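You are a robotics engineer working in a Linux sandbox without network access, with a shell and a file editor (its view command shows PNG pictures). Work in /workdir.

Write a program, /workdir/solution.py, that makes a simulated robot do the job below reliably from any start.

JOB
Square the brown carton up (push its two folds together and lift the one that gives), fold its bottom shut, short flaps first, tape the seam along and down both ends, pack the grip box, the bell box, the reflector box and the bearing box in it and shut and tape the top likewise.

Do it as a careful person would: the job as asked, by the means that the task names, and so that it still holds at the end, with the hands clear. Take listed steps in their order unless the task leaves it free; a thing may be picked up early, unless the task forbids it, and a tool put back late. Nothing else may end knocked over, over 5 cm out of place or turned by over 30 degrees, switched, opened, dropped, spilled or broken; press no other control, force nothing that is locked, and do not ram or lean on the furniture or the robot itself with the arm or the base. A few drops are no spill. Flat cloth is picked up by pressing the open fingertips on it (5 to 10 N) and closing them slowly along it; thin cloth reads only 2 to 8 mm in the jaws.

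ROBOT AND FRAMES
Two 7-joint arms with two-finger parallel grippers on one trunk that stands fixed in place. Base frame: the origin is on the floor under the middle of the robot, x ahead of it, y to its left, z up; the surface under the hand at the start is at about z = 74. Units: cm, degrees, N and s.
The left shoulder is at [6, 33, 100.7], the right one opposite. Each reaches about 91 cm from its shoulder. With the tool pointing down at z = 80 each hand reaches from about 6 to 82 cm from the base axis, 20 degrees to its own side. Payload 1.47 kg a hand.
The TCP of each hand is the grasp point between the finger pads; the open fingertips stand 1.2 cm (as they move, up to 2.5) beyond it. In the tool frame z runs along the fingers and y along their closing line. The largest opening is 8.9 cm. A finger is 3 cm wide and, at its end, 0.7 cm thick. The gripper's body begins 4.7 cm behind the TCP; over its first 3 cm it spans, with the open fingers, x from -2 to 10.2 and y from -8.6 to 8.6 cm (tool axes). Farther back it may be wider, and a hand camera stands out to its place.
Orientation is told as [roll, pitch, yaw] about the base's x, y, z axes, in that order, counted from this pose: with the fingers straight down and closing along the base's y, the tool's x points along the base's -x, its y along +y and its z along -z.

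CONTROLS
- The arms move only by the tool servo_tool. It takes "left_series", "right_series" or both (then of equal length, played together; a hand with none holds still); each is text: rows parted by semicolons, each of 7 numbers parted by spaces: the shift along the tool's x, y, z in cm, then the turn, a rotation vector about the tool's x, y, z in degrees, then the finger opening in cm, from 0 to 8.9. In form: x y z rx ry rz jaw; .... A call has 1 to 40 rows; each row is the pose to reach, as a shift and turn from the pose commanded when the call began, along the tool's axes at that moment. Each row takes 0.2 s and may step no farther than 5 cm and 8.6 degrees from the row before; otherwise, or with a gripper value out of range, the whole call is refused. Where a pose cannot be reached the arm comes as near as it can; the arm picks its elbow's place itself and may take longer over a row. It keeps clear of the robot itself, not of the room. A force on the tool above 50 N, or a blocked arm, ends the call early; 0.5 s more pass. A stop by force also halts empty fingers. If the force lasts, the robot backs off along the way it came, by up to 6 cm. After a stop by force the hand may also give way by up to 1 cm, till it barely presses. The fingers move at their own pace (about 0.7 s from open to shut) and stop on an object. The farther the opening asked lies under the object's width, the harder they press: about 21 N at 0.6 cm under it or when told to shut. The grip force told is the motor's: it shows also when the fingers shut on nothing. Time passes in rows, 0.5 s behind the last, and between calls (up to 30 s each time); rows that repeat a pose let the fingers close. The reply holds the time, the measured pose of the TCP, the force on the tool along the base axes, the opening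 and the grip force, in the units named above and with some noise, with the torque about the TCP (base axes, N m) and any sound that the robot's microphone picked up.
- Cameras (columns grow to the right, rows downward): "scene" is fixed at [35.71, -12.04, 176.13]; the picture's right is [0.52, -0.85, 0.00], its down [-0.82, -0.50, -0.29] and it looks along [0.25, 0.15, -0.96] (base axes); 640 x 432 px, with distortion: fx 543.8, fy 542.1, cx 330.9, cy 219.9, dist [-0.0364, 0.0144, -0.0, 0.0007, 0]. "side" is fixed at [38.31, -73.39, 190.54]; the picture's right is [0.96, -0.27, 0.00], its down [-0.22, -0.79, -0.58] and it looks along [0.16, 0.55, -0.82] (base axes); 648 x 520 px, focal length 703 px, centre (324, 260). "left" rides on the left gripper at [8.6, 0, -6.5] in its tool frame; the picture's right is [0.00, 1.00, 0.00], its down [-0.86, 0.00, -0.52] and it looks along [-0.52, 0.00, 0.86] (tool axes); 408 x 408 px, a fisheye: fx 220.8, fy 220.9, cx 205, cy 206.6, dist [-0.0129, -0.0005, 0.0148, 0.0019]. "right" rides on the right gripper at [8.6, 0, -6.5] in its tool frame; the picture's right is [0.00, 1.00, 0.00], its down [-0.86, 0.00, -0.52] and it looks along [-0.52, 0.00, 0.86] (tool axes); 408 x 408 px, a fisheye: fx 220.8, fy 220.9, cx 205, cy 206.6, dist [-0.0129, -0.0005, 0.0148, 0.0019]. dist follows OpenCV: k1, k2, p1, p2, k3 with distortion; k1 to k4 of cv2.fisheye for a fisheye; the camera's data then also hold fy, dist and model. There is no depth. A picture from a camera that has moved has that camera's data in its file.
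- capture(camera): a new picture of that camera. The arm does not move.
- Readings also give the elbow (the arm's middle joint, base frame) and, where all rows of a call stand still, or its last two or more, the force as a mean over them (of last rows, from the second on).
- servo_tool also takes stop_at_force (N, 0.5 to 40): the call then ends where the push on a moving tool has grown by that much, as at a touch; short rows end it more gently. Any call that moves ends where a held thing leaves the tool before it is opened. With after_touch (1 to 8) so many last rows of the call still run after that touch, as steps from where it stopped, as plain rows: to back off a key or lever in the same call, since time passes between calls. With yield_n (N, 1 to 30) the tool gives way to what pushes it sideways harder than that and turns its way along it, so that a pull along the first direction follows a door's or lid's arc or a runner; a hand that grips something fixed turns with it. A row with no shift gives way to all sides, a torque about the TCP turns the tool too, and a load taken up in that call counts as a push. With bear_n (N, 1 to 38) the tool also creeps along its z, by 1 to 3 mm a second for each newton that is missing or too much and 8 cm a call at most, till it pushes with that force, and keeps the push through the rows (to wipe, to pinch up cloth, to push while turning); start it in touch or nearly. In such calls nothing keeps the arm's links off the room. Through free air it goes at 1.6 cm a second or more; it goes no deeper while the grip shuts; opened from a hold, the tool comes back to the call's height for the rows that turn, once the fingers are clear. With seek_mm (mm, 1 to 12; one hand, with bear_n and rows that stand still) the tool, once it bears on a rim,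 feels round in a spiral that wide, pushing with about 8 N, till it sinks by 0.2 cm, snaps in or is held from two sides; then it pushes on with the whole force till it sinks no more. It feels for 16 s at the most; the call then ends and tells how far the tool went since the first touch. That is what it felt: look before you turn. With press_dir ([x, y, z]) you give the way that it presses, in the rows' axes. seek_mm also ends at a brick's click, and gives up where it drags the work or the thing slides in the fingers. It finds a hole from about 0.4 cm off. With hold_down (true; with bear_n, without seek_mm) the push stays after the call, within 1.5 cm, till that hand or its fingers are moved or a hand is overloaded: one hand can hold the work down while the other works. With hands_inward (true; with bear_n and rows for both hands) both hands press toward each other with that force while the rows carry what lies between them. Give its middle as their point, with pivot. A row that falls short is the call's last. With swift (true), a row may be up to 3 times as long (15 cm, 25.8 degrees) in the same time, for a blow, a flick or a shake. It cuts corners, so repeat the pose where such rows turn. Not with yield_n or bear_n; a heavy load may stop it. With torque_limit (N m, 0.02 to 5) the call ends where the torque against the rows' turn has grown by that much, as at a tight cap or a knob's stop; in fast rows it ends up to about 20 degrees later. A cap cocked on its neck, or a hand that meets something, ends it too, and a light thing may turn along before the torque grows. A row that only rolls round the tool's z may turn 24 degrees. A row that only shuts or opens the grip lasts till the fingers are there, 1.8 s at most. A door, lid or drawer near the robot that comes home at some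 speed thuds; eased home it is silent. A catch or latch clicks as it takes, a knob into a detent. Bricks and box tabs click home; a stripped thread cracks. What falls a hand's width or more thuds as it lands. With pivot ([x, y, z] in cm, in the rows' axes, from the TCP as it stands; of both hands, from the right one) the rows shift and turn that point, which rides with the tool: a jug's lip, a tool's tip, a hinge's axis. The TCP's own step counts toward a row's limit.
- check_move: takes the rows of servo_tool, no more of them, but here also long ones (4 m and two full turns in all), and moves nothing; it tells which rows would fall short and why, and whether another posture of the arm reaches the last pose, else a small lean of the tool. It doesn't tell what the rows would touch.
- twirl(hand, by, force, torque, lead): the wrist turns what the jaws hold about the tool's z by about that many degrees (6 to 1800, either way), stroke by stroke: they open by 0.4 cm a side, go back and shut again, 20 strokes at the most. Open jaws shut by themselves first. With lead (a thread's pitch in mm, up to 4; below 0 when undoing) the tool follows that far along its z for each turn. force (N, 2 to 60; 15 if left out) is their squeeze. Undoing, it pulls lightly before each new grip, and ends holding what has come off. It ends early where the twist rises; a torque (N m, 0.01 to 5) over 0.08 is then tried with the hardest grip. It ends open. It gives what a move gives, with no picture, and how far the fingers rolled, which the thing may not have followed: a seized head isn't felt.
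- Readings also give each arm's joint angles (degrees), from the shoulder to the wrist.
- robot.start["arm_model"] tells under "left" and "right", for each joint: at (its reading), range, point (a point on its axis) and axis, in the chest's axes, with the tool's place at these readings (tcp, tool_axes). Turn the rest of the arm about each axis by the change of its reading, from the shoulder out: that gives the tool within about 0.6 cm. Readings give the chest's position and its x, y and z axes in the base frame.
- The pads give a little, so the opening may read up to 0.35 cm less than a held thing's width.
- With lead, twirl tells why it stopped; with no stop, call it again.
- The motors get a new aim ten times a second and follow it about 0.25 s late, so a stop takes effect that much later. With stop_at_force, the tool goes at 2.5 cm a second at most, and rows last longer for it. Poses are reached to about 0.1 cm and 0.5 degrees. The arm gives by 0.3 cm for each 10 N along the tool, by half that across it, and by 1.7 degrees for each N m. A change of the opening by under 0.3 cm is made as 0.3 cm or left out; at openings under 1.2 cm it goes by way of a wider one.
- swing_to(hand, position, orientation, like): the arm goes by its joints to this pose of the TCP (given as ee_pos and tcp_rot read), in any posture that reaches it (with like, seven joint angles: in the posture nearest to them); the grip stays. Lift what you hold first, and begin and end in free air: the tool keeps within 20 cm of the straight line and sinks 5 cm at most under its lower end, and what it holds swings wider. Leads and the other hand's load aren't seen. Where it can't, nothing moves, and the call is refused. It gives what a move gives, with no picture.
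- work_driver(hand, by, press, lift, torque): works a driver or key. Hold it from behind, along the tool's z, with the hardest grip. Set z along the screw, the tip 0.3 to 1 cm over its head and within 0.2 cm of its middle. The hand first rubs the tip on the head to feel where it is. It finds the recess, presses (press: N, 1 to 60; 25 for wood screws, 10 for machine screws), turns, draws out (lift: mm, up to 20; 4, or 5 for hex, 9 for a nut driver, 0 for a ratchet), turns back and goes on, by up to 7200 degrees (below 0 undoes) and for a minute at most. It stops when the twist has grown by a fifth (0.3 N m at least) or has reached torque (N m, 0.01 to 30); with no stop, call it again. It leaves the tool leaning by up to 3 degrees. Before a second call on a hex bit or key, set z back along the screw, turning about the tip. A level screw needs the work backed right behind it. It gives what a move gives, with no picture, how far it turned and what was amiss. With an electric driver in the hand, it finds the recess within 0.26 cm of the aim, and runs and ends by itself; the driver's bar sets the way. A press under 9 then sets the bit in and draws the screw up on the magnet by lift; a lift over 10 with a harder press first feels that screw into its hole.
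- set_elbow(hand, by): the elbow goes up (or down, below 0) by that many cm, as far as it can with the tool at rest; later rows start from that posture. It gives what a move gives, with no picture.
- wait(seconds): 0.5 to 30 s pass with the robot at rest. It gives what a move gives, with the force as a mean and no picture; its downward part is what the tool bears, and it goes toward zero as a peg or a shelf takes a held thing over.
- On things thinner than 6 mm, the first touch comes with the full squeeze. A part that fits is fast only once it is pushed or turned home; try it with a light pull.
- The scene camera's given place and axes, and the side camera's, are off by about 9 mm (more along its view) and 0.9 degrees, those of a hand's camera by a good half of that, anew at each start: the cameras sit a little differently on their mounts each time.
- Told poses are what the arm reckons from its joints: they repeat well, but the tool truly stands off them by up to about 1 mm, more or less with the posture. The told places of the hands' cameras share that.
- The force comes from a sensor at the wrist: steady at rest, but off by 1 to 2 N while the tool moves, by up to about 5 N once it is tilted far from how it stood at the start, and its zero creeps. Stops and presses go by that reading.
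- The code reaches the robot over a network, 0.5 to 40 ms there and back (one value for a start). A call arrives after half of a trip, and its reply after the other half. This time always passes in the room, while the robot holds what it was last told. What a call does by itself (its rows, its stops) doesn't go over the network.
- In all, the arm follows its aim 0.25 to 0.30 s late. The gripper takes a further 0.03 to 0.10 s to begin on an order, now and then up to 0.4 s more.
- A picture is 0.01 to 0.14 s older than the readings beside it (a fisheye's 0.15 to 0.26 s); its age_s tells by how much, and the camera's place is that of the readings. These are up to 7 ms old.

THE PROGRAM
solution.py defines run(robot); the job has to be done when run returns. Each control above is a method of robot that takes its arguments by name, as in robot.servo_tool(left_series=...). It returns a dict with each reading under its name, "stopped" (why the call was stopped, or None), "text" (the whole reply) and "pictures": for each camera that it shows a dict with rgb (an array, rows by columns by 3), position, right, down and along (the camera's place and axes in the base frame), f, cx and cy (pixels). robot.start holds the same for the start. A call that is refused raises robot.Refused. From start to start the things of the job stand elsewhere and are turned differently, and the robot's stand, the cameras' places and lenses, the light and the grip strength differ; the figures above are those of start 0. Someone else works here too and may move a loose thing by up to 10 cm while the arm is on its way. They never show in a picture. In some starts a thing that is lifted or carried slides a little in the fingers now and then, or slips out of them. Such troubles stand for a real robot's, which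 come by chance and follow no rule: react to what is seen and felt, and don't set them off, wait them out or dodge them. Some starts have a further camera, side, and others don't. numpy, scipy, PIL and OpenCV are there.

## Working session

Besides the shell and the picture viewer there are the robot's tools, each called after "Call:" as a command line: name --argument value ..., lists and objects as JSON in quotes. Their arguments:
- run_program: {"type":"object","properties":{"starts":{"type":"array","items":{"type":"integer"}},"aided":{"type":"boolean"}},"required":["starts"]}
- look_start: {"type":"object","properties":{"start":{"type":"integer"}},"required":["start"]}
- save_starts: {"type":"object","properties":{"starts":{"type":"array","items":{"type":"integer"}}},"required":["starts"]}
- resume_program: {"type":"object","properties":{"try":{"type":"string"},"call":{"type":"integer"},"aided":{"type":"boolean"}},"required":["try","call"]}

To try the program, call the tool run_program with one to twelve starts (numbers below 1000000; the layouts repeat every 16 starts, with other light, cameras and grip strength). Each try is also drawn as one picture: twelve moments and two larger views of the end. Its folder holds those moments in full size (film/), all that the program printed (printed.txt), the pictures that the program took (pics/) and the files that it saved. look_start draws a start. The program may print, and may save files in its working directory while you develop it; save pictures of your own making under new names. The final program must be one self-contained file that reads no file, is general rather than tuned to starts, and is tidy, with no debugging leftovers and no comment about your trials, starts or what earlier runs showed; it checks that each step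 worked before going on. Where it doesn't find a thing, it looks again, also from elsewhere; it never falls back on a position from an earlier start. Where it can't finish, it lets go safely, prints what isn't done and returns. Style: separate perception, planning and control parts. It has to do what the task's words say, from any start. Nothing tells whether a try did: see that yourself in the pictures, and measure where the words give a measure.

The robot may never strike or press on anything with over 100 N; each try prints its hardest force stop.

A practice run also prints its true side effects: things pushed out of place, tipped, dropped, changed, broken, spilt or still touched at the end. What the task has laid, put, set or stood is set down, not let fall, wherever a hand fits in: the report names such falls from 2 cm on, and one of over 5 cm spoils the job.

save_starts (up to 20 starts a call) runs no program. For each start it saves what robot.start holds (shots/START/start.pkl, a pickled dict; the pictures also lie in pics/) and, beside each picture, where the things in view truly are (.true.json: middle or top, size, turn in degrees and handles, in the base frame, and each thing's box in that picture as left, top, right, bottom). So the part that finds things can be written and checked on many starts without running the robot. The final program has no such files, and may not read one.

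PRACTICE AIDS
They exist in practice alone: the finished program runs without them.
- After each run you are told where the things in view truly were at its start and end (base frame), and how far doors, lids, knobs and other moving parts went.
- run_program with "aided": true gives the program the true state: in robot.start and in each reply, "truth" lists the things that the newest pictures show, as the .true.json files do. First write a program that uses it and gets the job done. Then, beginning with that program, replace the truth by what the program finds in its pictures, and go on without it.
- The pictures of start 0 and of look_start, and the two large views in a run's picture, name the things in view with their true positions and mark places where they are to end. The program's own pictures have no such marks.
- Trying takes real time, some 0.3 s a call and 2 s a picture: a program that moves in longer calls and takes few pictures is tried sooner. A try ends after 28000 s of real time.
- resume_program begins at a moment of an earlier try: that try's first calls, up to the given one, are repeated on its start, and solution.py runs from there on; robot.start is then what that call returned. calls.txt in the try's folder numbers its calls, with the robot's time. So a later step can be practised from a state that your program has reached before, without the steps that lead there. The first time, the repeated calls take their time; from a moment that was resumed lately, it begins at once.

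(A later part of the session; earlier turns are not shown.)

```bash
cd /workdir/dev/src; cat e_plan.py
```

```text
# ======================================================================================
# Planning: the hands' paths for each step
# ======================================================================================
# A plan maps the names of its stages to the poses of each hand in that stage. It is drawn up in the frame
# of the thing that is worked on. A carton's x runs along its long walls, to the end that the left hand takes.

def finger_length(jaw):
    """How far the fingertips stand beyond the TCP."""
    return math.sqrt(5.5 ** 2 - (jaw / 2 - 0.85) ** 2) - 2.95


def hand_points(jaw):
    """Points on the outside of a hand, in its tool frame."""
    tip, half = finger_length(jaw), jaw / 2
    link = [np.interp(jaw, (0, 5, 8.9), values) for values in ((5.1, 7.2, 8.4), (-3.7, -5.1, -6.8))]
    side = [(x, half + y, tip + z) for x in (-1.5, 1.5) for y, z in ((0.7, 0), (1.3, -1.2), (1.3, -4.3))]
    side += [(-0.8, *link), (0.8, *link), (-2, 4.7, -4.7), (3.3, 4.7, -4.7), (-3.2, 4.5, -12), (3.7, 4.5, -12),
             (-5.6, 1.6, -8), (-5.6, 1.6, -12), (9.3, 1.3, -6.5), (11, 1.3, -8.3), (-3, 3, -18), (3, 3, -18),
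             (-4, 4, -25), (4, 4, -25)]
    return np.vstack([side, np.multiply(side, [1, -1, 1])])


def touching(point, normal, R, jaw=0.0):
    """The pose in which the fingertips, centred over point, just touch the plane with that normal."""
    stand_off = 1.5 * abs(R[:, 0] @ normal) + (jaw / 2 + 0.65) * abs(R[:, 1] @ normal)
    return Pose(point + stand_off * normal - finger_length(jaw) * R[:, 2], R, jaw)


def leaning(toward, lean, camera):
    """Tool axes with the fingers down, the wrist leaning toward one side and the camera on another."""
    return axes_from(-Z * cos(lean) - toward * sin(lean), camera)


def both(pose_of, values):
    """A stage with pose_of(hand, *value) for each hand and value."""
    return {hand: [pose_of(hand, *value) for value in values] for hand in HANDS}


def plan_at(spot, plan):
    return {name: {hand: [spot.pose(pose) for pose in poses] for hand, poses in stage.items()}
            for name, stage in plan.items()}


def paths_of(*plans):
    paths = {}
    for plan in plans:
        for stage in plan.values():
            for hand, poses in stage.items():
                paths.setdefault(hand, []).extend(poses)
    return paths


def offset(stage, shifts):
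    return {hand: [shifted(pose, shifts[hand]) for pose in poses] for hand, poses in stage.items()}


def slide_plans(start, goal):
    """Two fingertips press on the flat carton and slide it from one spot to another (in the base frame)."""
    def plan(lean):
        def pose(hand, share, up):
            toward = heading(180 - 25 * SIDE[hand])
            point = start.toward(goal, share).point(vec(10 * SIDE[hand], 0, TABLE + 2 * CARD + up))
            return touching(point, Z, leaning(toward, lean, -toward))

        return {'over': both(pose, [(0, 11)]), 'near': both(pose, [(0, 1.5)]), 'press': both(pose, [(0, 0)]),
                'slide': both(pose, [(k, 0) for k in np.linspace(0, 1, 13)]), 'away': both(pose, [(1, 9)])}

    return [plan(lean) for lean in (10, 22, 34)]


def stop_pose(fold, corner, push=0.0):
    """The left fingers as a stop at the carton's low fold; they lean away as the wall rises."""
    lean = np.interp(corner, (30, 95), (4, 45))
    R = leaning(X, lean, -Y)
    edge = vec(fold + CARD * sin(min(corner, 90)) - push, 0, TABLE + 0.12 + 1.3 * sin(lean))
    return Pose(edge + 0.65 * (X * cos(lean) - Z * sin(lean)) - finger_length(0) * R[:, 2], R, 0.0)


def high_fold(fold, corner):
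    return vec(fold - LONG - SHORT * cos(corner) - CARD * sin(corner), 0, TABLE + CARD + SHORT * sin(corner))


def lift_pose(fold, corner, push=0.0):
    """The right fingers against the fold that rises."""
    R = leaning(-X, 4, -Y)
    edge = high_fold(fold, corner) + X * (push + 1.3 * min(cos(corner), 0)) - Z * np.interp(corner, (2, 40), (0.65, 1.3))
    return Pose(edge - 0.65 * X - finger_length(0) * R[:, 2], R, 0.0)


def cradle_pose(fold, corner, down=0.0, inward=0.0):
    """The right fingers astride the fold that rises, so that they can take it on past square."""
    jaw, lean = 5.0, np.interp(corner, (100, 150), (25, 8))
    R = leaning(-X, lean, -Y)
    over = jaw / cos(lean) if corner < 90 - lean else jaw * (cos(lean) + sin(lean) * cos(corner) / sin(corner))
    tip = high_fold(fold, corner) + X * (max(over, 3.0) + inward) + Z * (CARD - down)
    return Pose(tip - jaw / 2 * (X * cos(lean) + Z * sin(lean)) - finger_length(jaw) * R[:, 2], R, jaw)


OPENING_SHIFT = 11.0


def opening_plan(squeeze=1.8):
    """Pushes the flat carton's folds together and lifts the right one, while both move to the right."""
    def pose(hand, corner, push, up=0.0):
        fold = FOLD - OPENING_SHIFT * (1 - cos(min(corner, 90)))
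        return shifted((stop_pose if hand == 'left' else lift_pose)(fold, corner, push), up * Z)

    def arc(corners):
        return both(pose, [(c, np.interp(c, (8, 15, 25, 70), (squeeze, 0.6, 0.2, 0))) for c in corners])

    back = [lift_pose(FOLD - OPENING_SHIFT, corner) for corner in steps(100, 30, 7)]
    return {'over': both(pose, [(2, -1.3, 11)]), 'near': both(pose, [(2, -1.3, 2)]), 'down': both(pose, [(2, -1.3)]),
            'push': both(pose, [(2, 1.0)]), 'give': arc(steps(2, 20, 0.75)), 'raise': arc(steps(20, 100, 4)),
            'ease': {'right': back},
            'away': {'left': [shifted(pose('left', 100, -2), 10 * Z)], 'right': [shifted(back[-1], 9 * Z - 2 * X)]}}


def overbend_plan(fold, corner):
    """Bends the half open carton well past square, so that it springs back to square."""
    def pose(hand, angle):
        down = np.interp(angle, (50, 95, 110, 135), (0, 0.5, 0.5, 0.3))
        return stop_pose(fold, angle) if hand == 'left' else cradle_pose(fold, angle, down)

    def beside(gap, up):
        return {'left': [shifted(stop_pose(fold, corner, -gap), up * Z)],
                'right': [cradle_pose(fold, corner, -up, -gap)]}

    last = cradle_pose(fold, 88, -0.2)
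    return {'over': beside(1.5, 10), 'near': beside(1.5, 3), 'down': beside(1, 0),
            'raise': both(pose, [(c,) for c in [corner, *steps(corner, 95, 4)]]),
            'leave': {'left': [shifted(pose('left', 95), shift) for shift in (vec(3, 0, 2), vec(9, 0, 16))]},
            'bend': {'right': [pose('right', c) for c in steps(95, 136, 4)]},
            'ease': {'right': [cradle_pose(fold, c, -0.2) for c in steps(132, 88, 4)]},
            'away': {'right': [shifted(last, 8 * Z - 4 * X)]}}


def tumble_plan(blocks, attitude, out, half, grasp, tilt, first, cameras):
    """Both hands squeeze two opposite walls and turn the carton a quarter round about the line between them.

    out is the left wall's normal and grasp a point of the carton on that line. The hands stand tilt degrees
    off the line, at first toward the direction that lies first degrees round from straight up.
    """
    def pose(hand, share, gap, up):
        normal, lean, camera = out * SIDE[hand], rot(out, first + share * 90) @ Z, cameras[hand]
        R, turn = axes_from(-normal * cos(tilt) - lean * sin(tilt), camera * lean), rot(out, share * 90) @ attitude
        tips = (rest_height(blocks, turn) + up) * Z + turn @ grasp + normal * (half + gap)
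        return Pose(tips - finger_length(5) * R[:, 2] - 1.5 * camera * R[:, 0], R, 5.0)

    return {'over': both(pose, [(0, 3, 10)]), 'near': both(pose, [(0, 2, 0)]),
            'squeeze': both(pose, [(0, -0.6, 0)]),
            'turn': both(pose, [(k, -0.6, 1.0) for k in np.linspace(0, 1, 19)]),
            'lower': both(pose, [(1, -0.6, 0)]), 'loose': both(pose, [(1, 2, 0)]), 'away': both(pose, [(1, 4, 10)])}


def stand_up_plans():
    return [tumble_plan(carton_blocks(90), LYING, X, LONG / 2 + CARD, 0 * Z, tilt, first, dict.fromkeys(HANDS, -1))
            for tilt in (35, 45) for first in (-45, -57)]


ON_END = rot(-Y, 90)


def flip_plans(attitude):
    """A quarter turn for the carton with one end shut; on its way, its open end points to the robot."""
    grasp = -2.2 * Z * (attitude is ON_END)
    return [tumble_plan(carton_blocks(90, (90,) * 4), attitude, -Y, SHORT / 2 + CARD, grasp, tilt, first,
                        {'left': camera, 'right': -1})
            for tilt in (35, 45) for first in (-50, -62, -72) for camera in (-1, 1)]


def flap_pose(hinge, out, R, angle, radius=4.8, gap=0.0, inside=False):
    """Closed fingertips on a flap that has turned inward by angle about its hinge."""
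    normal = (out * cos(angle) + Z * sin(angle)) * (-1 if inside else 1)
    return touching(hinge + (Z * cos(angle) - out * sin(angle)) * radius + normal * (CARD / 2 + gap), normal, R)


def folding_plan(pose, start, end, back):
    """Both hands take their flaps from start to end and let them come back; pose(hand, angle, radius, gap)."""
    ease = both(pose, [(angle,) for angle in steps(end, back, 8)])
    return {'over': both(pose, [(start, 11, 2.5)]), 'near': both(pose, [(start, 4.8, 1.8)]),
            'fold': both(pose, [(angle,) for angle in steps(start - 15, end, 5)]), 'ease': ease,
            'away': {hand: [shifted(poses[-1], 8 * Z)] for hand, poses in ease.items()}}


def short_flap_plans(middle):
    """Bends the short flaps far in, so that they rest level. The first plan is for a carton that stands
    crosswise; in the others the right hand reaches over it to the far flap."""
    def plan(leans, twists, aside):
        def pose(hand, angle, *more):
            out = X * SIDE[hand]
            R = leaning(out, np.interp(angle, (0, 90, 150), leans[hand]), rot(Z, twists[hand]) @ out)
            R = rot(X, aside * SIDE[hand]) @ R
            return flap_pose(out * (LONG + CARD) / 2 + Z * (middle + SHORT_HINGE), out, R, angle, *more)
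        return folding_plan(pose, 0, 151, 70)

    return [plan(dict.fromkeys(HANDS, (20, 25, 20)), dict.fromkeys(HANDS, 0), 0),
            *[plan({'left': (25, 32, 22), 'right': leans}, {'left': 30, 'right': 0}, 8)
              for leans in ((-12, 0, 0), (-22, -5, -5), (-32, -10, -10))]]


def long_hinge(hand, middle):
    out = -Y * SIDE[hand]
    return out * (SHORT + CARD) / 2 + Z * (middle + LONG_HINGE), out


def long_flap_plans(middle, start):
    def plan(toward):
        def pose(hand, *more):
            hinge, out = long_hinge(hand, middle)
            return flap_pose(hinge, out, axes_from(-Z - 0.9 * out - toward[hand] * X, -X), *more)
        return folding_plan(pose, start, 95, 35)

    return [plan({'left': left, 'right': right}) for left, right in ((0, 0), (0.45, 0), (0.3, 0.3))]


def flare_plans(middle):
    """Bends the long flaps outward, which gives a hand room inside the carton."""
    def plan(toward):
        def pose(hand, angle, radius=5.5, gap=0.0):
            hinge, out = long_hinge(hand, middle)
            return flap_pose(hinge, out, axes_from(-Z - 0.5 * out - toward[hand] * X, -X), angle, radius, gap, True)
        ease = both(pose, [(angle,) for angle in steps(-105, -35, 8)])
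        return {'over': both(pose, [(0, 11, 1.2)]), 'near': both(pose, [(0, 5.5, 1.0)]),
                'fold': both(pose, [(angle,) for angle in steps(5, -105, 5)]), 'ease': ease,
                'away': {hand: [shifted(poses[-1], 8 * Z)] for hand, poses in ease.items()}}

    return [plan({'left': left, 'right': right}) for left, right in ((0, 0), (0.4, 0), (0.3, 0.3))]


def pinch_pose(middle, up=0.0, jaw=0.0):
    """The right hand's grip on the upright long flap on its side."""
    return Pose(vec(0, (SHORT + CARD) / 2, middle + LONG_HINGE + FLAP - 1.4 + up), axes_from(-Z, -X), jaw)


def pinch_plan(middle, way):
    """Takes the standing carton by a flap along these spots (in the base frame)."""
    return {'over': {'right': [way[0].pose(pinch_pose(middle, 7, 4.5))]},
            'down': {'right': [way[0].pose(pinch_pose(middle, 0, 4.5))]},
            'slide': {'right': [spot.pose(pinch_pose(middle)) for spot in way]},
            'away': {'right': [way[-1].pose(pinch_pose(middle, up, 4.5)) for up in (0, 7)]}}


def hold_plans(top, along, bearings):
    """The left hand's open fingertips press both long flaps flat; its wrist leans toward one of the bearings."""
    def plan(toward):
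        R = leaning(toward, 48, -toward)
        over, near, press = (touching(vec(along, 0, top + up), Z, R, 6.0) for up in (11, 5.5, -1.7))
        return {'over': {'left': [over]}, 'near': {'left': [near]}, 'press': {'left': [press]},
                'away': {'left': [shifted(near, toward * 4), shifted(over, toward * 10)]}}

    return [plan(heading(angle)) for angle in bearings]


def first_hold_plans(top):
    return hold_plans(top, 4.5, (-25, 0))


def second_hold_plans(top):
    return hold_plans(top, -3.0, (-65, -45, -85))


# The right hand takes the gun by the front of its handle and at a slant, which gives the pads most leverage.
GRASP = Pose(vec(4.6, 0, 3.1), axes_from(-Z, X) @ rot(Y, 25), 0.0)
GUN_POINTS = np.array([(x + r * cos(a), y + r * sin(a), z) for x, y, r in ((*HUB[:2], ROLL_RADIUS), (*ROLLER[:2], 1.2))
                       for a in range(0, 360, 45) for z in (0, GUN_HEIGHT)])
FIRST_PITCH, LAST_PITCHES = 72, (28, 34, 40)
HELD_GUN = (GUN_POINTS - GRASP.p) @ GRASP.R


def holding(axes, point, place):
    """The hand's pose when the gun has these axes and this point of it is at that place."""
    return Pose(place + axes @ (GRASP.p - point), axes @ GRASP.R, 0.0)


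def slipped(pose, slip):
    """The hand's pose that makes up for the gun's slip: its shift and its pitch, in its own axes."""
    wanted = pose.R @ GRASP.R.T
    axes = wanted @ rot(Y, -slip[3])
    return Pose(pose.p - wanted @ GRASP.p + axes @ (GRASP.p - slip[:3]), axes @ GRASP.R, pose.jaw)


def rolling_axes(pitch):
    """The gun's axes as it is drawn along x, its handle leading and pitch degrees up."""
    return axes_from(Y, -X * cos(pitch) - Z * sin(pitch))


def gun_plans():
    """Takes the gun and tips it up about the rim of its roller; held flat, it would twist out of the pads."""
    def plan(swivel, share):
        turn = turn_between(np.eye(3), rot(Z, 180 + swivel) @ rolling_axes(35))
        foot, tipping = level(ROLLER), []
        for k in np.linspace(0, share, 17):
            axes = turned(np.eye(3), k * turn)
            rise = ROLLER_RADIUS * math.hypot(*axes[2, :2]) - 0.2 * (k > 0)
            tipping.append(holding(axes, foot, foot + Z * (TABLE + rise)))
        grasp = tipping[0]._replace(jaw=5.0)
        return {'over': {'right': [shifted(grasp, -16 * grasp.R[:, 2])]},
                'near': {'right': [shifted(grasp, -5 * grasp.R[:, 2])]}, 'down': {'right': [grasp]},
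                'tip': {'right': tipping}, 'away': {'right': [shifted(tipping[-1], 9 * Z - 3 * X)]}}

    return [plan(swivel, share) for swivel, share in ((0, 0.75), (-15, 0.72), (15, 0.75), (-30, 0.68), (-45, 0.66),
                                                      (-30, 0.6))]


Station = namedtuple('Station', 'centre normal pitch push')


def tape_track(top, last_pitch):
    """The roller's stations up the far end, along the seam and down the near end, in three stretches.

    It pushes less on the ends, where more would prise the gun out of the jaws.
    """
    def station(along, height, angle, pitch, push):
        normal = vec(sin(angle), 0, cos(angle))
        return Station(vec(along, 0, top - 0.5 + height) + 1.8 * normal, normal, pitch, push)

    end = LONG / 2 - 0.25
    first = [station(-end, height, -90, FIRST_PITCH, 5.2) for height in np.linspace(-5, 0, 7)]
    first += [station(-end, 0, angle, FIRST_PITCH, 5.8) for angle in (-65, -40, -20)]
    first += [station(along, 0, 0, FIRST_PITCH, 7.5) for along in (-end, -8, -6, -4)]
    seam = [station(along, 0, 0, np.interp(along, (-4, 8), (FIRST_PITCH, last_pitch)), 6.5) for along in range(-2, 9, 2)]
    last = [station(end, 0, angle, last_pitch, 5.2) for angle in (0, 22, 45, 68)]
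    last += [station(end, height, 90, last_pitch, 5.2) for height in np.linspace(0, -5, 7)]
    return first, seam, last


def roller_pose(centre, pitch):
    return holding(rolling_axes(pitch), ROLLER, centre)


def roller_give(pitch):
    """How far the arm lets the roller give for each newton; most of it is the wrist's turning."""
    across = np.cross(Y, rolling_axes(pitch) @ (ROLLER - GRASP.p))
    return 0.03 * np.eye(3) + 5e-4 * np.outer(across, across)


def tape_plans(top):
    def plan(last_pitch):
        track = sum(tape_track(top, last_pitch), [])
        start, end = track[0].centre - 1.5 * X, track[-1].centre + 1.5 * X
        beside = vec(0, 17, top + 6)
        return {'beside': {'right': [roller_pose(beside, last_pitch), roller_pose(beside, FIRST_PITCH)]},
                'near': {'right': [roller_pose(place, FIRST_PITCH) for place in (vec(start[0], 0, top + 8), start)]},
                'roll': {'right': [roller_pose(station.centre, station.pitch) for station in track]},
                'away': {'right': [roller_pose(place, last_pitch) for place in (end, vec(end[0], 0, top + 4))]
                         + [roller_pose(beside, 50)]}}

    return [plan(pitch) for pitch in LAST_PITCHES]


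# Each box is set down near the middle, the only place where the hand fits in, and then pushed along to its place.
Slot = namedtuple('Slot', 'set_at push_to across')
SLOTS = {'grip box': Slot(-2.0, -7.1, (0.0, 0.9)), 'bearing box': Slot(2.0, 7.1, (3.8,)),
         'reflector box': Slot(2.0, 7.1, (-2.5,)), 'bell box': Slot(0.0, 0.0, (1.5, 3.0))}
CARTON_FLOOR = TABLE + 2 * CARD
Grip = namedtuple('Grip', 'tilt offset')


def box_pose(box, grip, floor, jaw):
    """The hand on a box, in the box's frame: the jaws close along y and the fingers tilt toward x."""
    R = leaning(-X, grip.tilt, X)
    pads = vec(grip.offset, 0, floor + box.size[2] - 0.8)
    return Pose(pads - (finger_length(box.size[1]) - 0.9) * R[:, 2], R, jaw)


def pick_plan(box, grip, floor):
    down = box_pose(box, grip, floor, box.size[1] + 2.0)
    return {'over': {'left': [shifted(down, -12 * down.R[:, 2])]}, 'near': {'left': [shifted(down, 3.5 * Z)]},
            'down': {'left': [down]}, 'lift': {'left': [shifted(down._replace(jaw=0.0), up * Z) for up in (3, 19)]}}


def put_plan(box, grip, across):
    """Sets a box down in the carton, its length across it, and pushes it to its place with closed fingers."""
    slot, width = SLOTS[box.name], box.size[1]
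    way = np.sign(slot.push_to)

    def carrying(up, jaw=0.0):
        return Spot(slot.set_at, across, 90).pose(box_pose(box, grip, CARTON_FLOOR + up, jaw))

    def pushing(along, up):
        tips = vec(along, across + min(grip.offset, 0.8), CARTON_FLOOR + 1.4 + up)
        R = rot(Y, 12 if way < 0 else 0) @ leaning(-Y, 10 + 3.3 * tips[1], Y)
        return Pose(tips - finger_length(0) * R[:, 2], R, 0.0)

    stages = {'above': [carrying(18.5)], 'set': [carrying(0)], 'rise': [carrying(3.2, width + 0.9)]}
    if way:
        behind, home = slot.set_at - way * (width / 2 + 2.0), slot.push_to - way * (width / 2 + 0.9)
        stages.update(behind=[pushing(behind, 3)], lower=[pushing(behind, 0)], push=[pushing(home, 0)],
                      back=[pushing(home - 2 * way, 0.5), pushing(0, 4)])
    stages['away'] = [pushing(0, 18) if way else carrying(18.5, width + 0.9)]
    return {name: {'left': poses} for name, poses in stages.items()}


def room_inside(plan, flare):
    """How near the left hand comes to the walls of the open carton and to its flaps, the long ones flared."""
    points = np.vstack([pose.p + hand_points(pose.jaw or 4.8) @ pose.R.T for name in ('set', 'rise')
                        for pose in plan[name]['left']])
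    above = points[:, 2] - wall_middle(True) - LONG_HINGE
    beside = (SHORT / 2 - np.abs(points[:, 1]))
    beside = np.maximum(np.maximum(beside, beside * cos(flare) + above * sin(flare)), above - FLAP * cos(flare))
    return min(beside.min(), np.maximum(LONG / 2 - np.abs(points[:, 0]), above - FLAP).min())


def put_choices(box, flare):
    """The ways to put a box in, each as its grip, its plan and a cost for the lack of room."""
    grips = [Grip(tilt, offset) for tilt in range(0, 29, 4) for offset in (0, 0.8, 1.6, 2.4)
             if offset <= box.size[0] / 2 - 1.5]
    choices = [(grip, put_plan(box, grip, across)) for grip in grips for across in SLOTS[box.name].across]
    return [(grip, plan, 4 * math.exp(-room / 0.5) + grip.tilt / 60 + grip.offset / 3)
            for grip, plan in choices for room in [room_inside(plan, flare)] if room > -0.3]


# ======================================================================================
# Planning: where to work, and which way
# ======================================================================================

HERE = Spot(0, 0, 0)


class Planner:
    """Weighs plans by the arms' reach and by how near they come to other things."""

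    def __init__(self, models, bench):
        self.models, self.bench = models, bench

    def crowding(self, points, spots, ignore=()):
        return 20 * np.exp(-self.bench.clearance(points, spots, ignore) / 0.7)

    def overhang(self, points, spots):
        reach = (np.exp(1j * np.radians(spots[:, 2:])) * (points[:, :2] @ [1, 1j])).real.min(1)
        return np.exp(np.minimum(self.bench.edge - spots[:, 0] - reach, 9))

    def cost(self, plan, spots, held=None, ignore=()):
        """The plan's cost at each of the spots; held are points that the hand carries, in its tool frame."""
        spots = np.atleast_2d(np.asarray(spots, float))
        turns = Rotation.from_euler('z', spots[:, 2:], degrees=True).as_matrix()
        total = np.zeros(len(spots))
        for hand in HANDS:
            poses = [pose for stage in plan.values() for pose in stage.get(hand, [])[::-4]]
            if poses:
                places, pointing = (np.einsum('nij,mj->nmi', turns, part)
                                    for part in ([pose.p for pose in poses], [pose.R[:, 2] for pose in poses]))
                spare = self.models[hand].spare(places + level(spots)[:, None], pointing).min(1)
                points = [pose.p + part @ pose.R.T for pose in poses for part in (hand_points(pose.jaw), held)
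                          if part is not None]
                total += 6 * np.exp(-np.maximum(spare, -12) / 1.2) + self.crowding(np.vstack(points), spots, ignore)
        return total

    def least(self, plans, spots, **more):
        """The cost of the best of the plans at each spot; the earlier ones are preferred."""
        return np.min([self.cost(plan, spots, **more) + 0.1 * i for i, plan in enumerate(plans)], 0)

    def cheapest(self, costs, plans_of):
        """The number of the cheapest option, counting the joints' strain over its plans in the base frame."""
        best, least = None, math.inf
        for i in np.argsort(costs)[:30]:
            if costs[i] < least:
                strain = sum(self.models[hand].posture(path)[1] for hand, path in paths_of(*plans_of(i)).items())
                if strain < 40 and costs[i] + strain < least:
                    best, least = i, costs[i] + strain
        print('  costs', np.round(costs, 1) if len(costs) < 14 else '', 'chose', best, round(least, 1))  #DEV
        if best is None:
            raise Failed('it is out of reach')
        return best

    def rank(self, plans, spot, then=(), **more):
        """The number of the best of the plans at a spot, with those that the hands follow after it."""
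        costs = [self.cost(plan, spot, **more)[0] + 0.1 * i for i, plan in enumerate(plans)]
        return self.cheapest(costs, lambda i: (plan_at(spot, plans[i]), *then))

    def choose(self, plans, spot, **more):
        """The best of the plans, in the base frame."""
        return plan_at(spot, plans[self.rank(plans, spot, **more)])

    def _search(self, cost, low, high):
        """The spot of least cost within these bounds, by ever finer grids."""
        best, half = np.add(low, high) / 2, np.subtract(high, low) / 2
        for count in (13, 7):
            grid = np.stack(np.meshgrid(*[np.linspace(-1, 1, count)] * 3), -1).reshape(-1, 3)
            spots = np.clip(best + grid * half, low, high)
            best, half = spots[cost(spots).argmin()], half * 2 / (count - 1)
        return Spot(*best)

    def opening_spot(self, flat):
        """Where the flat carton is best squared, stood up and has its short flaps folded."""
        fold = FOLD - OPENING_SHIFT
        outline = rectangle(2 * FOLD, 2 * (LONG_HINGE + FLAP))
        opening, overbend, stand_ups = opening_plan(), overbend_plan(fold, 30), stand_up_plans()
        shorts = short_flap_plans(wall_middle(False))[:1]

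        def cost(spots):
            tube = spots + [(fold - LONG / 2) * heading(yaw) for yaw in spots[:, 2]]
            parts = [self.cost(opening, spots), self.cost(overbend, spots), self.least(stand_ups, tube),
                     self.least(shorts, tube), self.overhang(rectangle(LONG + 2, SHORT + 2), tube),
                     self.crowding(outline, spots),
                     np.max([self.crowding(outline, flat + k * (spots - flat)) for k in (0.25, 0.5, 0.75)], 0) / 4,
                     np.array([flat.apart(Spot(*spot)) for spot in spots]) / 10]
            self.parts = parts  #DEV
            return sum(parts)

        best = self._search(cost, (self.bench.edge + 7, flat.y - 12, 70), (self.bench.edge + 25, flat.y + 12, 130))
        stay, move = cost(np.array([flat, best]))
        print('opening spot', np.round([flat, best], 1).tolist(), np.round(self.parts, 1).T.tolist())  #DEV
        return flat if stay < move + 1.5 else best

    def work_spot(self, near):
        """Where the carton is best taped, turned over and packed."""
        middles = wall_middle(False), wall_middle(True)
        steps_there = [flip_plans(STANDING), flip_plans(ON_END),
                       flare_plans(middles[1]), short_flap_plans(middles[1]), long_flap_plans(middles[0], 0),
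                       long_flap_plans(middles[1], -60), first_hold_plans(top_of(middles[0])),
                       second_hold_plans(top_of(middles[0]))]
        tapes = [tape_plans(top_of(middle)) for middle in middles]
        puts = [put_choices(box, 55) for box in BOXES if box.size[0] > box.size[1]]

        def cost(spots):
            parts = [self.least(plans, spots) for plans in steps_there]
            parts += [self.least(plans, spots, held=HELD_GUN, ignore=['tape gun']) for plans in tapes]
            parts += [np.min([self.cost(plan, spots, ignore=self.bench.layers) + room for _, plan, room in choices], 0)
                      for choices in puts]
            parts += [self.overhang(rectangle(LONG + 3, SHORT + 3), spots), self.crowding(rectangle(LONG + 4, SHORT + 1), spots)]
            self.parts = parts  #DEV
            return sum(parts)

        best = self._search(cost, (self.bench.edge + 9, near.y - 12, 175), (self.bench.edge + 27, near.y + 18, 223))
        cost(np.array([best])); print('work spot', np.round(best, 1), np.round(self.parts, 1).T.tolist())  #DEV
        return best

    def packing(self, box, spot, floor, carton):
        """The plans to pick a box up and to put it in the carton, with a grip that suits both."""
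        spots = [spot._replace(yaw=spot.yaw + turn) for turn in range(0, 360, 90 if box.size[0] == box.size[1] else 180)]
        options = []
        for grip, put, room in put_choices(box, -max(carton.left_flap, carton.right_flap)):
            pick, cost = pick_plan(box, grip, floor), room + self.cost(put, carton.spot, ignore=self.bench.layers)[0]
            costs = cost + self.cost(pick, spots, ignore=['tray', box.name])
            options += [(cost, plan_at(spot, pick), plan_at(carton.spot, put)) for cost, spot in zip(costs, spots)]
        return options[self.cheapest([option[0] for option in options], lambda i: options[i][1:])][1:]

    def way(self, start, goal):
        """Spots by which the standing carton is slid and turned from start to goal, clear of other things."""
        shares = np.linspace(0, 1, 16)
        ways = [np.array([Spot(*start.toward(goal, k ** late)[:2], start.toward(goal, k).yaw) for k in shares])
                + np.sin(np.pi * shares)[:, None] * [0, aside, 0] for late in (1, 3, 0.4) for aside in (0, -3, 3)]
        outline = rectangle(LONG + 1, SHORT + 1)
        costs = [(self.crowding(outline, way) + self.overhang(outline, way)).sum() + 0.2 * i for i, way in enumerate(ways)]
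        return [Spot(*spot) for spot in ways[np.argmin(costs)]]
```

```bash
cd /workdir/dev/src; cat f_rig.py g_eyes.py h_gun.py
```

```text
# ======================================================================================
# Control: moving the arms
# ======================================================================================

GIVE = 0.08


class Arms:
    """Moves the two hands through poses given in the base frame and keeps their latest readings."""

    def __init__(self, robot):
        self.robot, self.state = robot, robot.start
        self.models = {hand: ArmModel(hand, robot.start) for hand in HANDS}
        self.aim = {hand: self.pose(hand) for hand in HANDS}
        self.zero = {hand: self.force(hand) for hand in HANDS}
        self.sounds = []

    def pose(self, hand):
        R = Rotation.from_euler('xyz', self.state[hand + '_tcp_rot'], degrees=True).as_matrix() @ TOOL_DOWN
        return Pose(vec(*self.state[hand + '_ee_pos']), R, min(8.8, max(0.0, self.width(hand))))

    def width(self, hand):
        return self.state[hand + '_gripper_width']

    def force(self, hand):
        return vec(*self.state[hand + '_wrist_force'])

    def tare(self, *hands):
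        self.zero.update({hand: self.force(hand) for hand in hands})

    def load(self, hand):
        """The force on a hand since it was last tared."""
        return self.force(hand) - self.zero[hand]

    def _take(self, reply):
        self.state = reply
        for line in reply['text'].splitlines():
            if line.startswith('heard:'):
                self.sounds += [word.strip() for word in line[len('heard:'):].split(',')]

    def _call(self, rows, touch):
        """One servo_tool call; a hand without rows is told to keep its aim, and so its push."""
        count = max(map(len, rows.values()))
        series = {}
        for hand, start in self.aim.items():
            numbers = [(*(start.R.T @ (row.p - start.p)), *turn_between(start.R, row.R), row.jaw)
                       for row in rows.get(hand, [start] * count)]
            series[hand + '_series'] = '; '.join(' '.join(f'{v:.4f}' for v in row) for row in numbers)
        self._take(self.robot.servo_tool(**series, **({'stop_at_force': touch} if touch else {})))
        short = [line for line in self.state['text'].splitlines() if 'out of reach' in line]
        why = self.state['stopped'] or (short[0] if short else None)
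        self.aim.update({hand: path[-1] for hand, path in rows.items()})
        if why:
            print('    stop:', why[:200])  #DEV
            self.aim = {hand: self.pose(hand)._replace(jaw=aim.jaw) for hand, aim in self.aim.items()}
        return why

    def move(self, stride=3.0, twist=7.0, rest=0, touch=None, **poses):
        """Moves each named hand in straight lines through its poses, then rests for some rows.

        With touch, it stops where the push has grown by so many newtons and returns True.
        """
        poses = {hand: [path] if isinstance(path, Pose) else list(path) for hand, path in poses.items()}
        rows = {hand: path + path[-1:] * rest for hand, path in between(self.aim, poses, stride, twist).items()}
        while any(rows.values()):
            part = {hand: path[:40] for hand, path in rows.items()}
            why = self._call(part, touch)
            if why and 'as much as was asked' in why:
                return True
            if why and 'left the tool' not in why:
                raise Failed(why)
            done = max(1, int(re.search(r'row (\d+)', why)[1])) if why else 40
            rows = {hand: path[done:] for hand, path in rows.items()}
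            if why:
                rows = between(self.aim, {hand: path or part[hand][-1:] for hand, path in rows.items()}, stride, twist)
        return False

    def feel_in(self, stage, touch=6.0):
        """Goes through a stage in which nothing ought to be met."""
        if self.move(stride=1.0, rest=1, touch=touch, **stage):
            raise Failed('a hand met something on its way in')

    def press(self, force, ways, limit, give=GIVE):
        """Moves each hand along its way until it pushes with that force; gives the shift of each."""
        gone = dict.fromkeys(ways, 0.0)
        for _ in range(12):
            lack = {hand: force + self.load(hand) @ way for hand, way in ways.items()}
            print('    press', force, np.round(list(lack.values()), 1), np.round(list(gone.values()), 2))  #DEV
            if max(map(abs, lack.values())) < 0.8 + 0.08 * force:
                return {hand: gone[hand] * way for hand, way in ways.items()}
            step = {hand: np.clip(lack[hand] * give, -0.6, 0.6) for hand in ways}
            gone = {hand: gone[hand] + step[hand] for hand in ways}
            if max(map(abs, gone.values())) > limit:
                break
            self.move(0.3, rest=3, **{hand: shifted(self.aim[hand], step[hand] * way) for hand, way in ways.items()})
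        raise Failed('the hands do not feel what they should press on')

    def grip(self, **jaws):
        self.move(rest=4, **{hand: self.aim[hand]._replace(jaw=jaw) for hand, jaw in jaws.items()})

    def wait(self, seconds):
        """Lets time pass; both hands keep their push."""
        self.move(rest=round(seconds / 0.2), **self.aim)

    def park(self, hands=HANDS):
        goals = {hand: parked(hand, self.aim[hand]) for hand in hands}
        if any(span(self.aim[hand], goal, 2, 8) > 1 for hand, goal in goals.items()):
            self.move(4.5, 8, **goals)

    def turn_for(self, hand, path):
        """Turns a parked hand to the path's first orientation, in a posture that lasts through the path."""
        first = parked(hand, path[0])
        joints, _ = self.models[hand].posture(path, self.state[hand + '_joint angles'])
        if self.models[hand].debug[-1] > 7: print('    POSTURE', hand, self.models[hand].debug)  #DEV
        angles = Rotation.from_matrix(first.R @ TOOL_DOWN.T).as_euler('xyz', degrees=True)
        try:
            self._take(self.robot.swing_to(hand=hand, position=first.p.round(3).tolist(),
                                           orientation=angles.round(3).tolist(), like=joints.round(1).tolist()))
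        except self.robot.Refused as refusal:
            print('    SWING REFUSED', refusal)  #DEV
            self.move(4.5, 8, **{hand: first})
        else:
            reached = self.pose(hand) if self.state['stopped'] else first
            self.aim[hand] = reached._replace(jaw=self.aim[hand].jaw)

    def enter(self, paths, busy=()):
        """Brings the hands to the start of their paths by way of the parking places; busy hands stay."""
        self.park([hand for hand in HANDS if hand not in busy])
        for hand, path in paths.items():
            self.turn_for(hand, path)
        self.move(4.5, 8, rest=2, **{hand: path[0] for hand, path in paths.items()})

    def withdraw(self, hands=HANDS):
        """Draws empty hands back along their fingers and up, wherever they were left."""
        low = [hand for hand in hands if self.aim[hand].p[2] < TABLE + 27]
        for shift in (lambda aim: -2.5 * aim.R[:, 2], lambda aim: Z * max(0, TABLE + 28 - aim.p[2])):
            for hand in low:
                with contextlib.suppress(Failed):
                    self.move(1.5, touch=15, **{hand: shifted(self.aim[hand], shift(self.aim[hand]))})
        for hand in hands:
            with contextlib.suppress(Failed):
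                self.park([hand])


# ======================================================================================
# Control: looking
# ======================================================================================

class Eyes:
    """Takes pictures with the hands' cameras, from one place after another till a thing is found."""

    def __init__(self, arms):
        self.arms = arms
        self.mounts = {hand: np.zeros(6) for hand in HANDS}

    def picture(self, hand):
        data = self.arms.robot.capture(camera=hand)['pictures'][hand]
        DEV.shot(hand, data, self)  #DEV
        return Picture(data, self.mounts[hand])

    def look(self, **poses):
        self.arms.enter({hand: [self.arms.models[hand].within_reach(pose)] for hand, pose in poses.items()})
        return [self.picture(hand) for hand in poses]

    def look_round(self, target, hands):
        """Pictures of a place, each time from elsewhere."""
        for angle, out, up in ((125, 20, 28), (150, 24, 38), (95, 18, 42)):
            yield self.look(**{hand: view_pose(target + out * heading(angle * SIDE[hand]) + up * Z, target, Z)
                               for hand in hands})

    def overviews(self):
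        """Pictures of the whole table, each time from elsewhere."""
        for ahead, up, aside in ((52, 46, 0), (45, 52, 10), (50, 50, -10)):
            yield self.look(**{hand: view_pose(vec(ahead, y + aside, TABLE + up), vec(58, y + aside, TABLE), X)
                               for hand, y in (('left', 10), ('right', -36))})

    def calibrate(self, carton, pictures):
        """Finds how the cameras sit on the hands, from pictures of the flat carton with the wrists turned."""
        target = carton.spot.point(TABLE * Z)
        for hand, model in self.arms.models.items():
            toward = unit(level(target - model.shoulder))
            back = np.clip(np.linalg.norm(level(target - model.shoulder)) - 56, 0, 30)
            poses = [view_pose(target - toward * (back + more) + aside * np.cross(Z, toward) + up * Z, target,
                               rot(Z, turn) @ toward)
                     for turn, more, aside, up in ((-65, 6, 8, 30), (0, 0, 0, 26), (65, 10, -8, 38))]
            self.arms.enter({hand: [model.within_reach(pose) for pose in poses]})
            for pose in poses:
                self.arms.move(4.5, 8, rest=2, **{hand: model.within_reach(pose)})
                pictures = pictures + [self.picture(hand)]
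        fit = fit_outline(pictures, carton.shape, CARTON_TINT, carton[:3], [3, 3, 10], list(self.mounts.values()))
        print('  calibrated', fit, self.mounts)  #DEV
        if not fit.is_sure(0.8):
            for mount in self.mounts.values():
                mount[:] = 0
            raise Failed('the pictures of the carton do not agree')
        return carton.at(fit.spot), pictures

    def find_carton(self, guesses):
        """The carton as it is now, starting from the guess that suits the pictures best."""
        target = guesses[0].spot.point(Z * guesses[0].blocks()[0].centre[2])
        for n, pictures in enumerate(self.look_round(target, HANDS)):
            fits = [fit_carton(pictures, guess, 12 + 6 * n, 36 + 27 * n) for guess in guesses]
            fit = best_fit(fits)
            guess = next(guess for guess, other in zip(guesses, fits) if other is fit)
            print('  carton', *[f'{np.round(f.values, 1)} {f.share:.2f} {f.count}' for f in fits], sep='\n     ')  #DEV
            DEV.carton(guess, fit, pictures)  #DEV
            if fit.is_sure(0.7):
                return Carton(*fit.values, *guess[6:]).at(fit.spot.facing(guess.yaw))
        raise Failed('the carton is not found')

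    def find(self, name, hand, near, fit_in):
        """The spot of a small thing; fit_in(pictures, reach) looks for it."""
        pictures = []
        for n, more in enumerate(self.look_round(near.point(Z * (TABLE + 2)), [hand])):
            pictures = pictures[-1:] + more
            fit = fit_in(pictures, 12 + 12 * n)
            print('  find', name, np.round(fit.values, 1), round(fit.share, 2), fit.count, DEV.true(name))  #DEV
            if fit.is_sure(0.6):
                return fit.spot
        raise Failed(f'the {name} is not found')

    def confirm(self, hands, spot, fit_in, period=180):
        """Makes sure, from where the hands now are, that a thing has not been moved from its spot."""
        fit = fit_in([self.picture(hand) for hand in hands])
        print('  confirm', np.round(np.subtract(fit.spot.facing(spot.yaw, period), spot), 1), round(fit.share, 2), fit.count)  #DEV
        if fit.is_sure(0.6) and spot.apart(fit.spot.facing(spot.yaw, period)) > 2:
            raise Failed('it has been moved')


# ======================================================================================
# Control: the tape gun
# ======================================================================================

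class TapeGun:
    """Takes the tape gun with the right hand, rolls it along a track and lays it down where it was."""

    STICKS_AT = 4.4

    def __init__(self, arms, eyes, plan):
        self.arms, self.eyes, self.plan = arms, eyes, plan
        self.as_grasped, self.slip = None, np.zeros(4)
        self.zeros, self.shift = {}, np.zeros(3)

    @property
    def is_held(self):
        return self.arms.aim['right'].jaw == 0 and -0.6 < self.arms.width('right') - HANDLE_WIDTH < 1.5

    def _seen(self):
        picture, hand = self.eyes.picture('right'), self.arms.pose('right')
        axes = hand.R @ GRASP.R.T
        return hub_fit(picture, hand.p - axes @ GRASP.p, axes)

    def gauge(self):
        """Measures how the gun has slid and turned between the pads."""
        if not self.is_held:
            raise Failed('the tape gun has slipped out of the hand')
        self.slip = (self._seen() - self.as_grasped) * [1, 0, 1, 1]
        print('  slip', np.round(self.slip, 2), 'grasp', np.round(self.as_grasped, 2), DEV.gun(self.arms))  #DEV

    def move(self, poses, stride=2.0, twist=5.0, **options):
        """Moves the hand so that the gun comes where it would with no slip at these poses."""
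        return self.arms.move(stride, twist, right=[slipped(pose, self.slip) for pose in poses], **options)

    def take(self):
        self.arms.move(**self.plan['near'])
        self.arms.feel_in(self.plan['down'])
        self.arms.grip(right=0.0)
        if not self.is_held:
            raise Failed('the handle is not between the fingers')
        self.arms.wait(0.4)
        self.as_grasped = self._seen()
        self.move(self.plan['tip']['right'] + self.plan['away']['right'], rest=2)
        self.gauge()

    def put_back(self):
        if self.is_held and self.as_grasped is not None:
            self.move(self.plan['away']['right'], rest=2)
            with contextlib.suppress(Failed):
                self.gauge()
            self.move(self.plan['tip']['right'][::-1], 1.0, rest=2)
            print('  laid', self.arms.load('right'))  #DEV
        if self.arms.aim['right'].jaw == 0:
            self.arms.grip(right=5.0)
        self.arms.move(1.5, right=shifted(self.arms.aim['right'], -12 * self.arms.aim['right'].R[:, 2]))

    def weigh(self, poses, pitches):
        """Reads the force in free air at each pitch, since the sensor's zero changes with it."""
        for pose, pitch in zip(poses, pitches):
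            self.move([pose], rest=4)
            self.zeros[pitch] = self.arms.force('right')

    def _load(self, pitch):
        pitches = sorted(self.zeros)
        return self.arms.force('right') - [np.interp(pitch, pitches, part)
                                           for part in zip(*map(self.zeros.get, pitches))]

    def roll(self, spot, stations):
        """Rolls through the stations, going on from each only when the roller presses hard enough there."""
        for station in stations:
            give = roller_give(station.pitch)
            for _ in range(6):
                centre = station.centre + self.shift - give @ station.normal * station.push
                self.move([spot.pose(roller_pose(centre, station.pitch))], 0.7, 3.0, rest=3)
                load = self._load(station.pitch) @ rot(Z, spot.yaw)
                felt = load @ station.normal
                print('    roll', np.round(station.centre[::2], 1), round(station.pitch), 'F', np.round(load, 1), 'n %.1f' % felt, 'shift', np.round(self.shift[::2], 2), 'w', self.arms.width('right'), self.arms.sounds, 'L', np.round(self.arms.load('left'), 1), DEV.roller(self, spot)); self.arms.sounds = []  #DEV
                lack = np.clip(station.push - felt, -3, 3)
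                self.shift -= station.normal * 0.7 * lack * (station.normal @ give @ station.normal)
                if felt > self.STICKS_AT:
                    break
                if np.abs(self.shift).max() > 2 or not self.is_held:
                    raise Failed('the roller does not meet the carton')
            else:
                raise Failed('the roller does not press on the carton')
```

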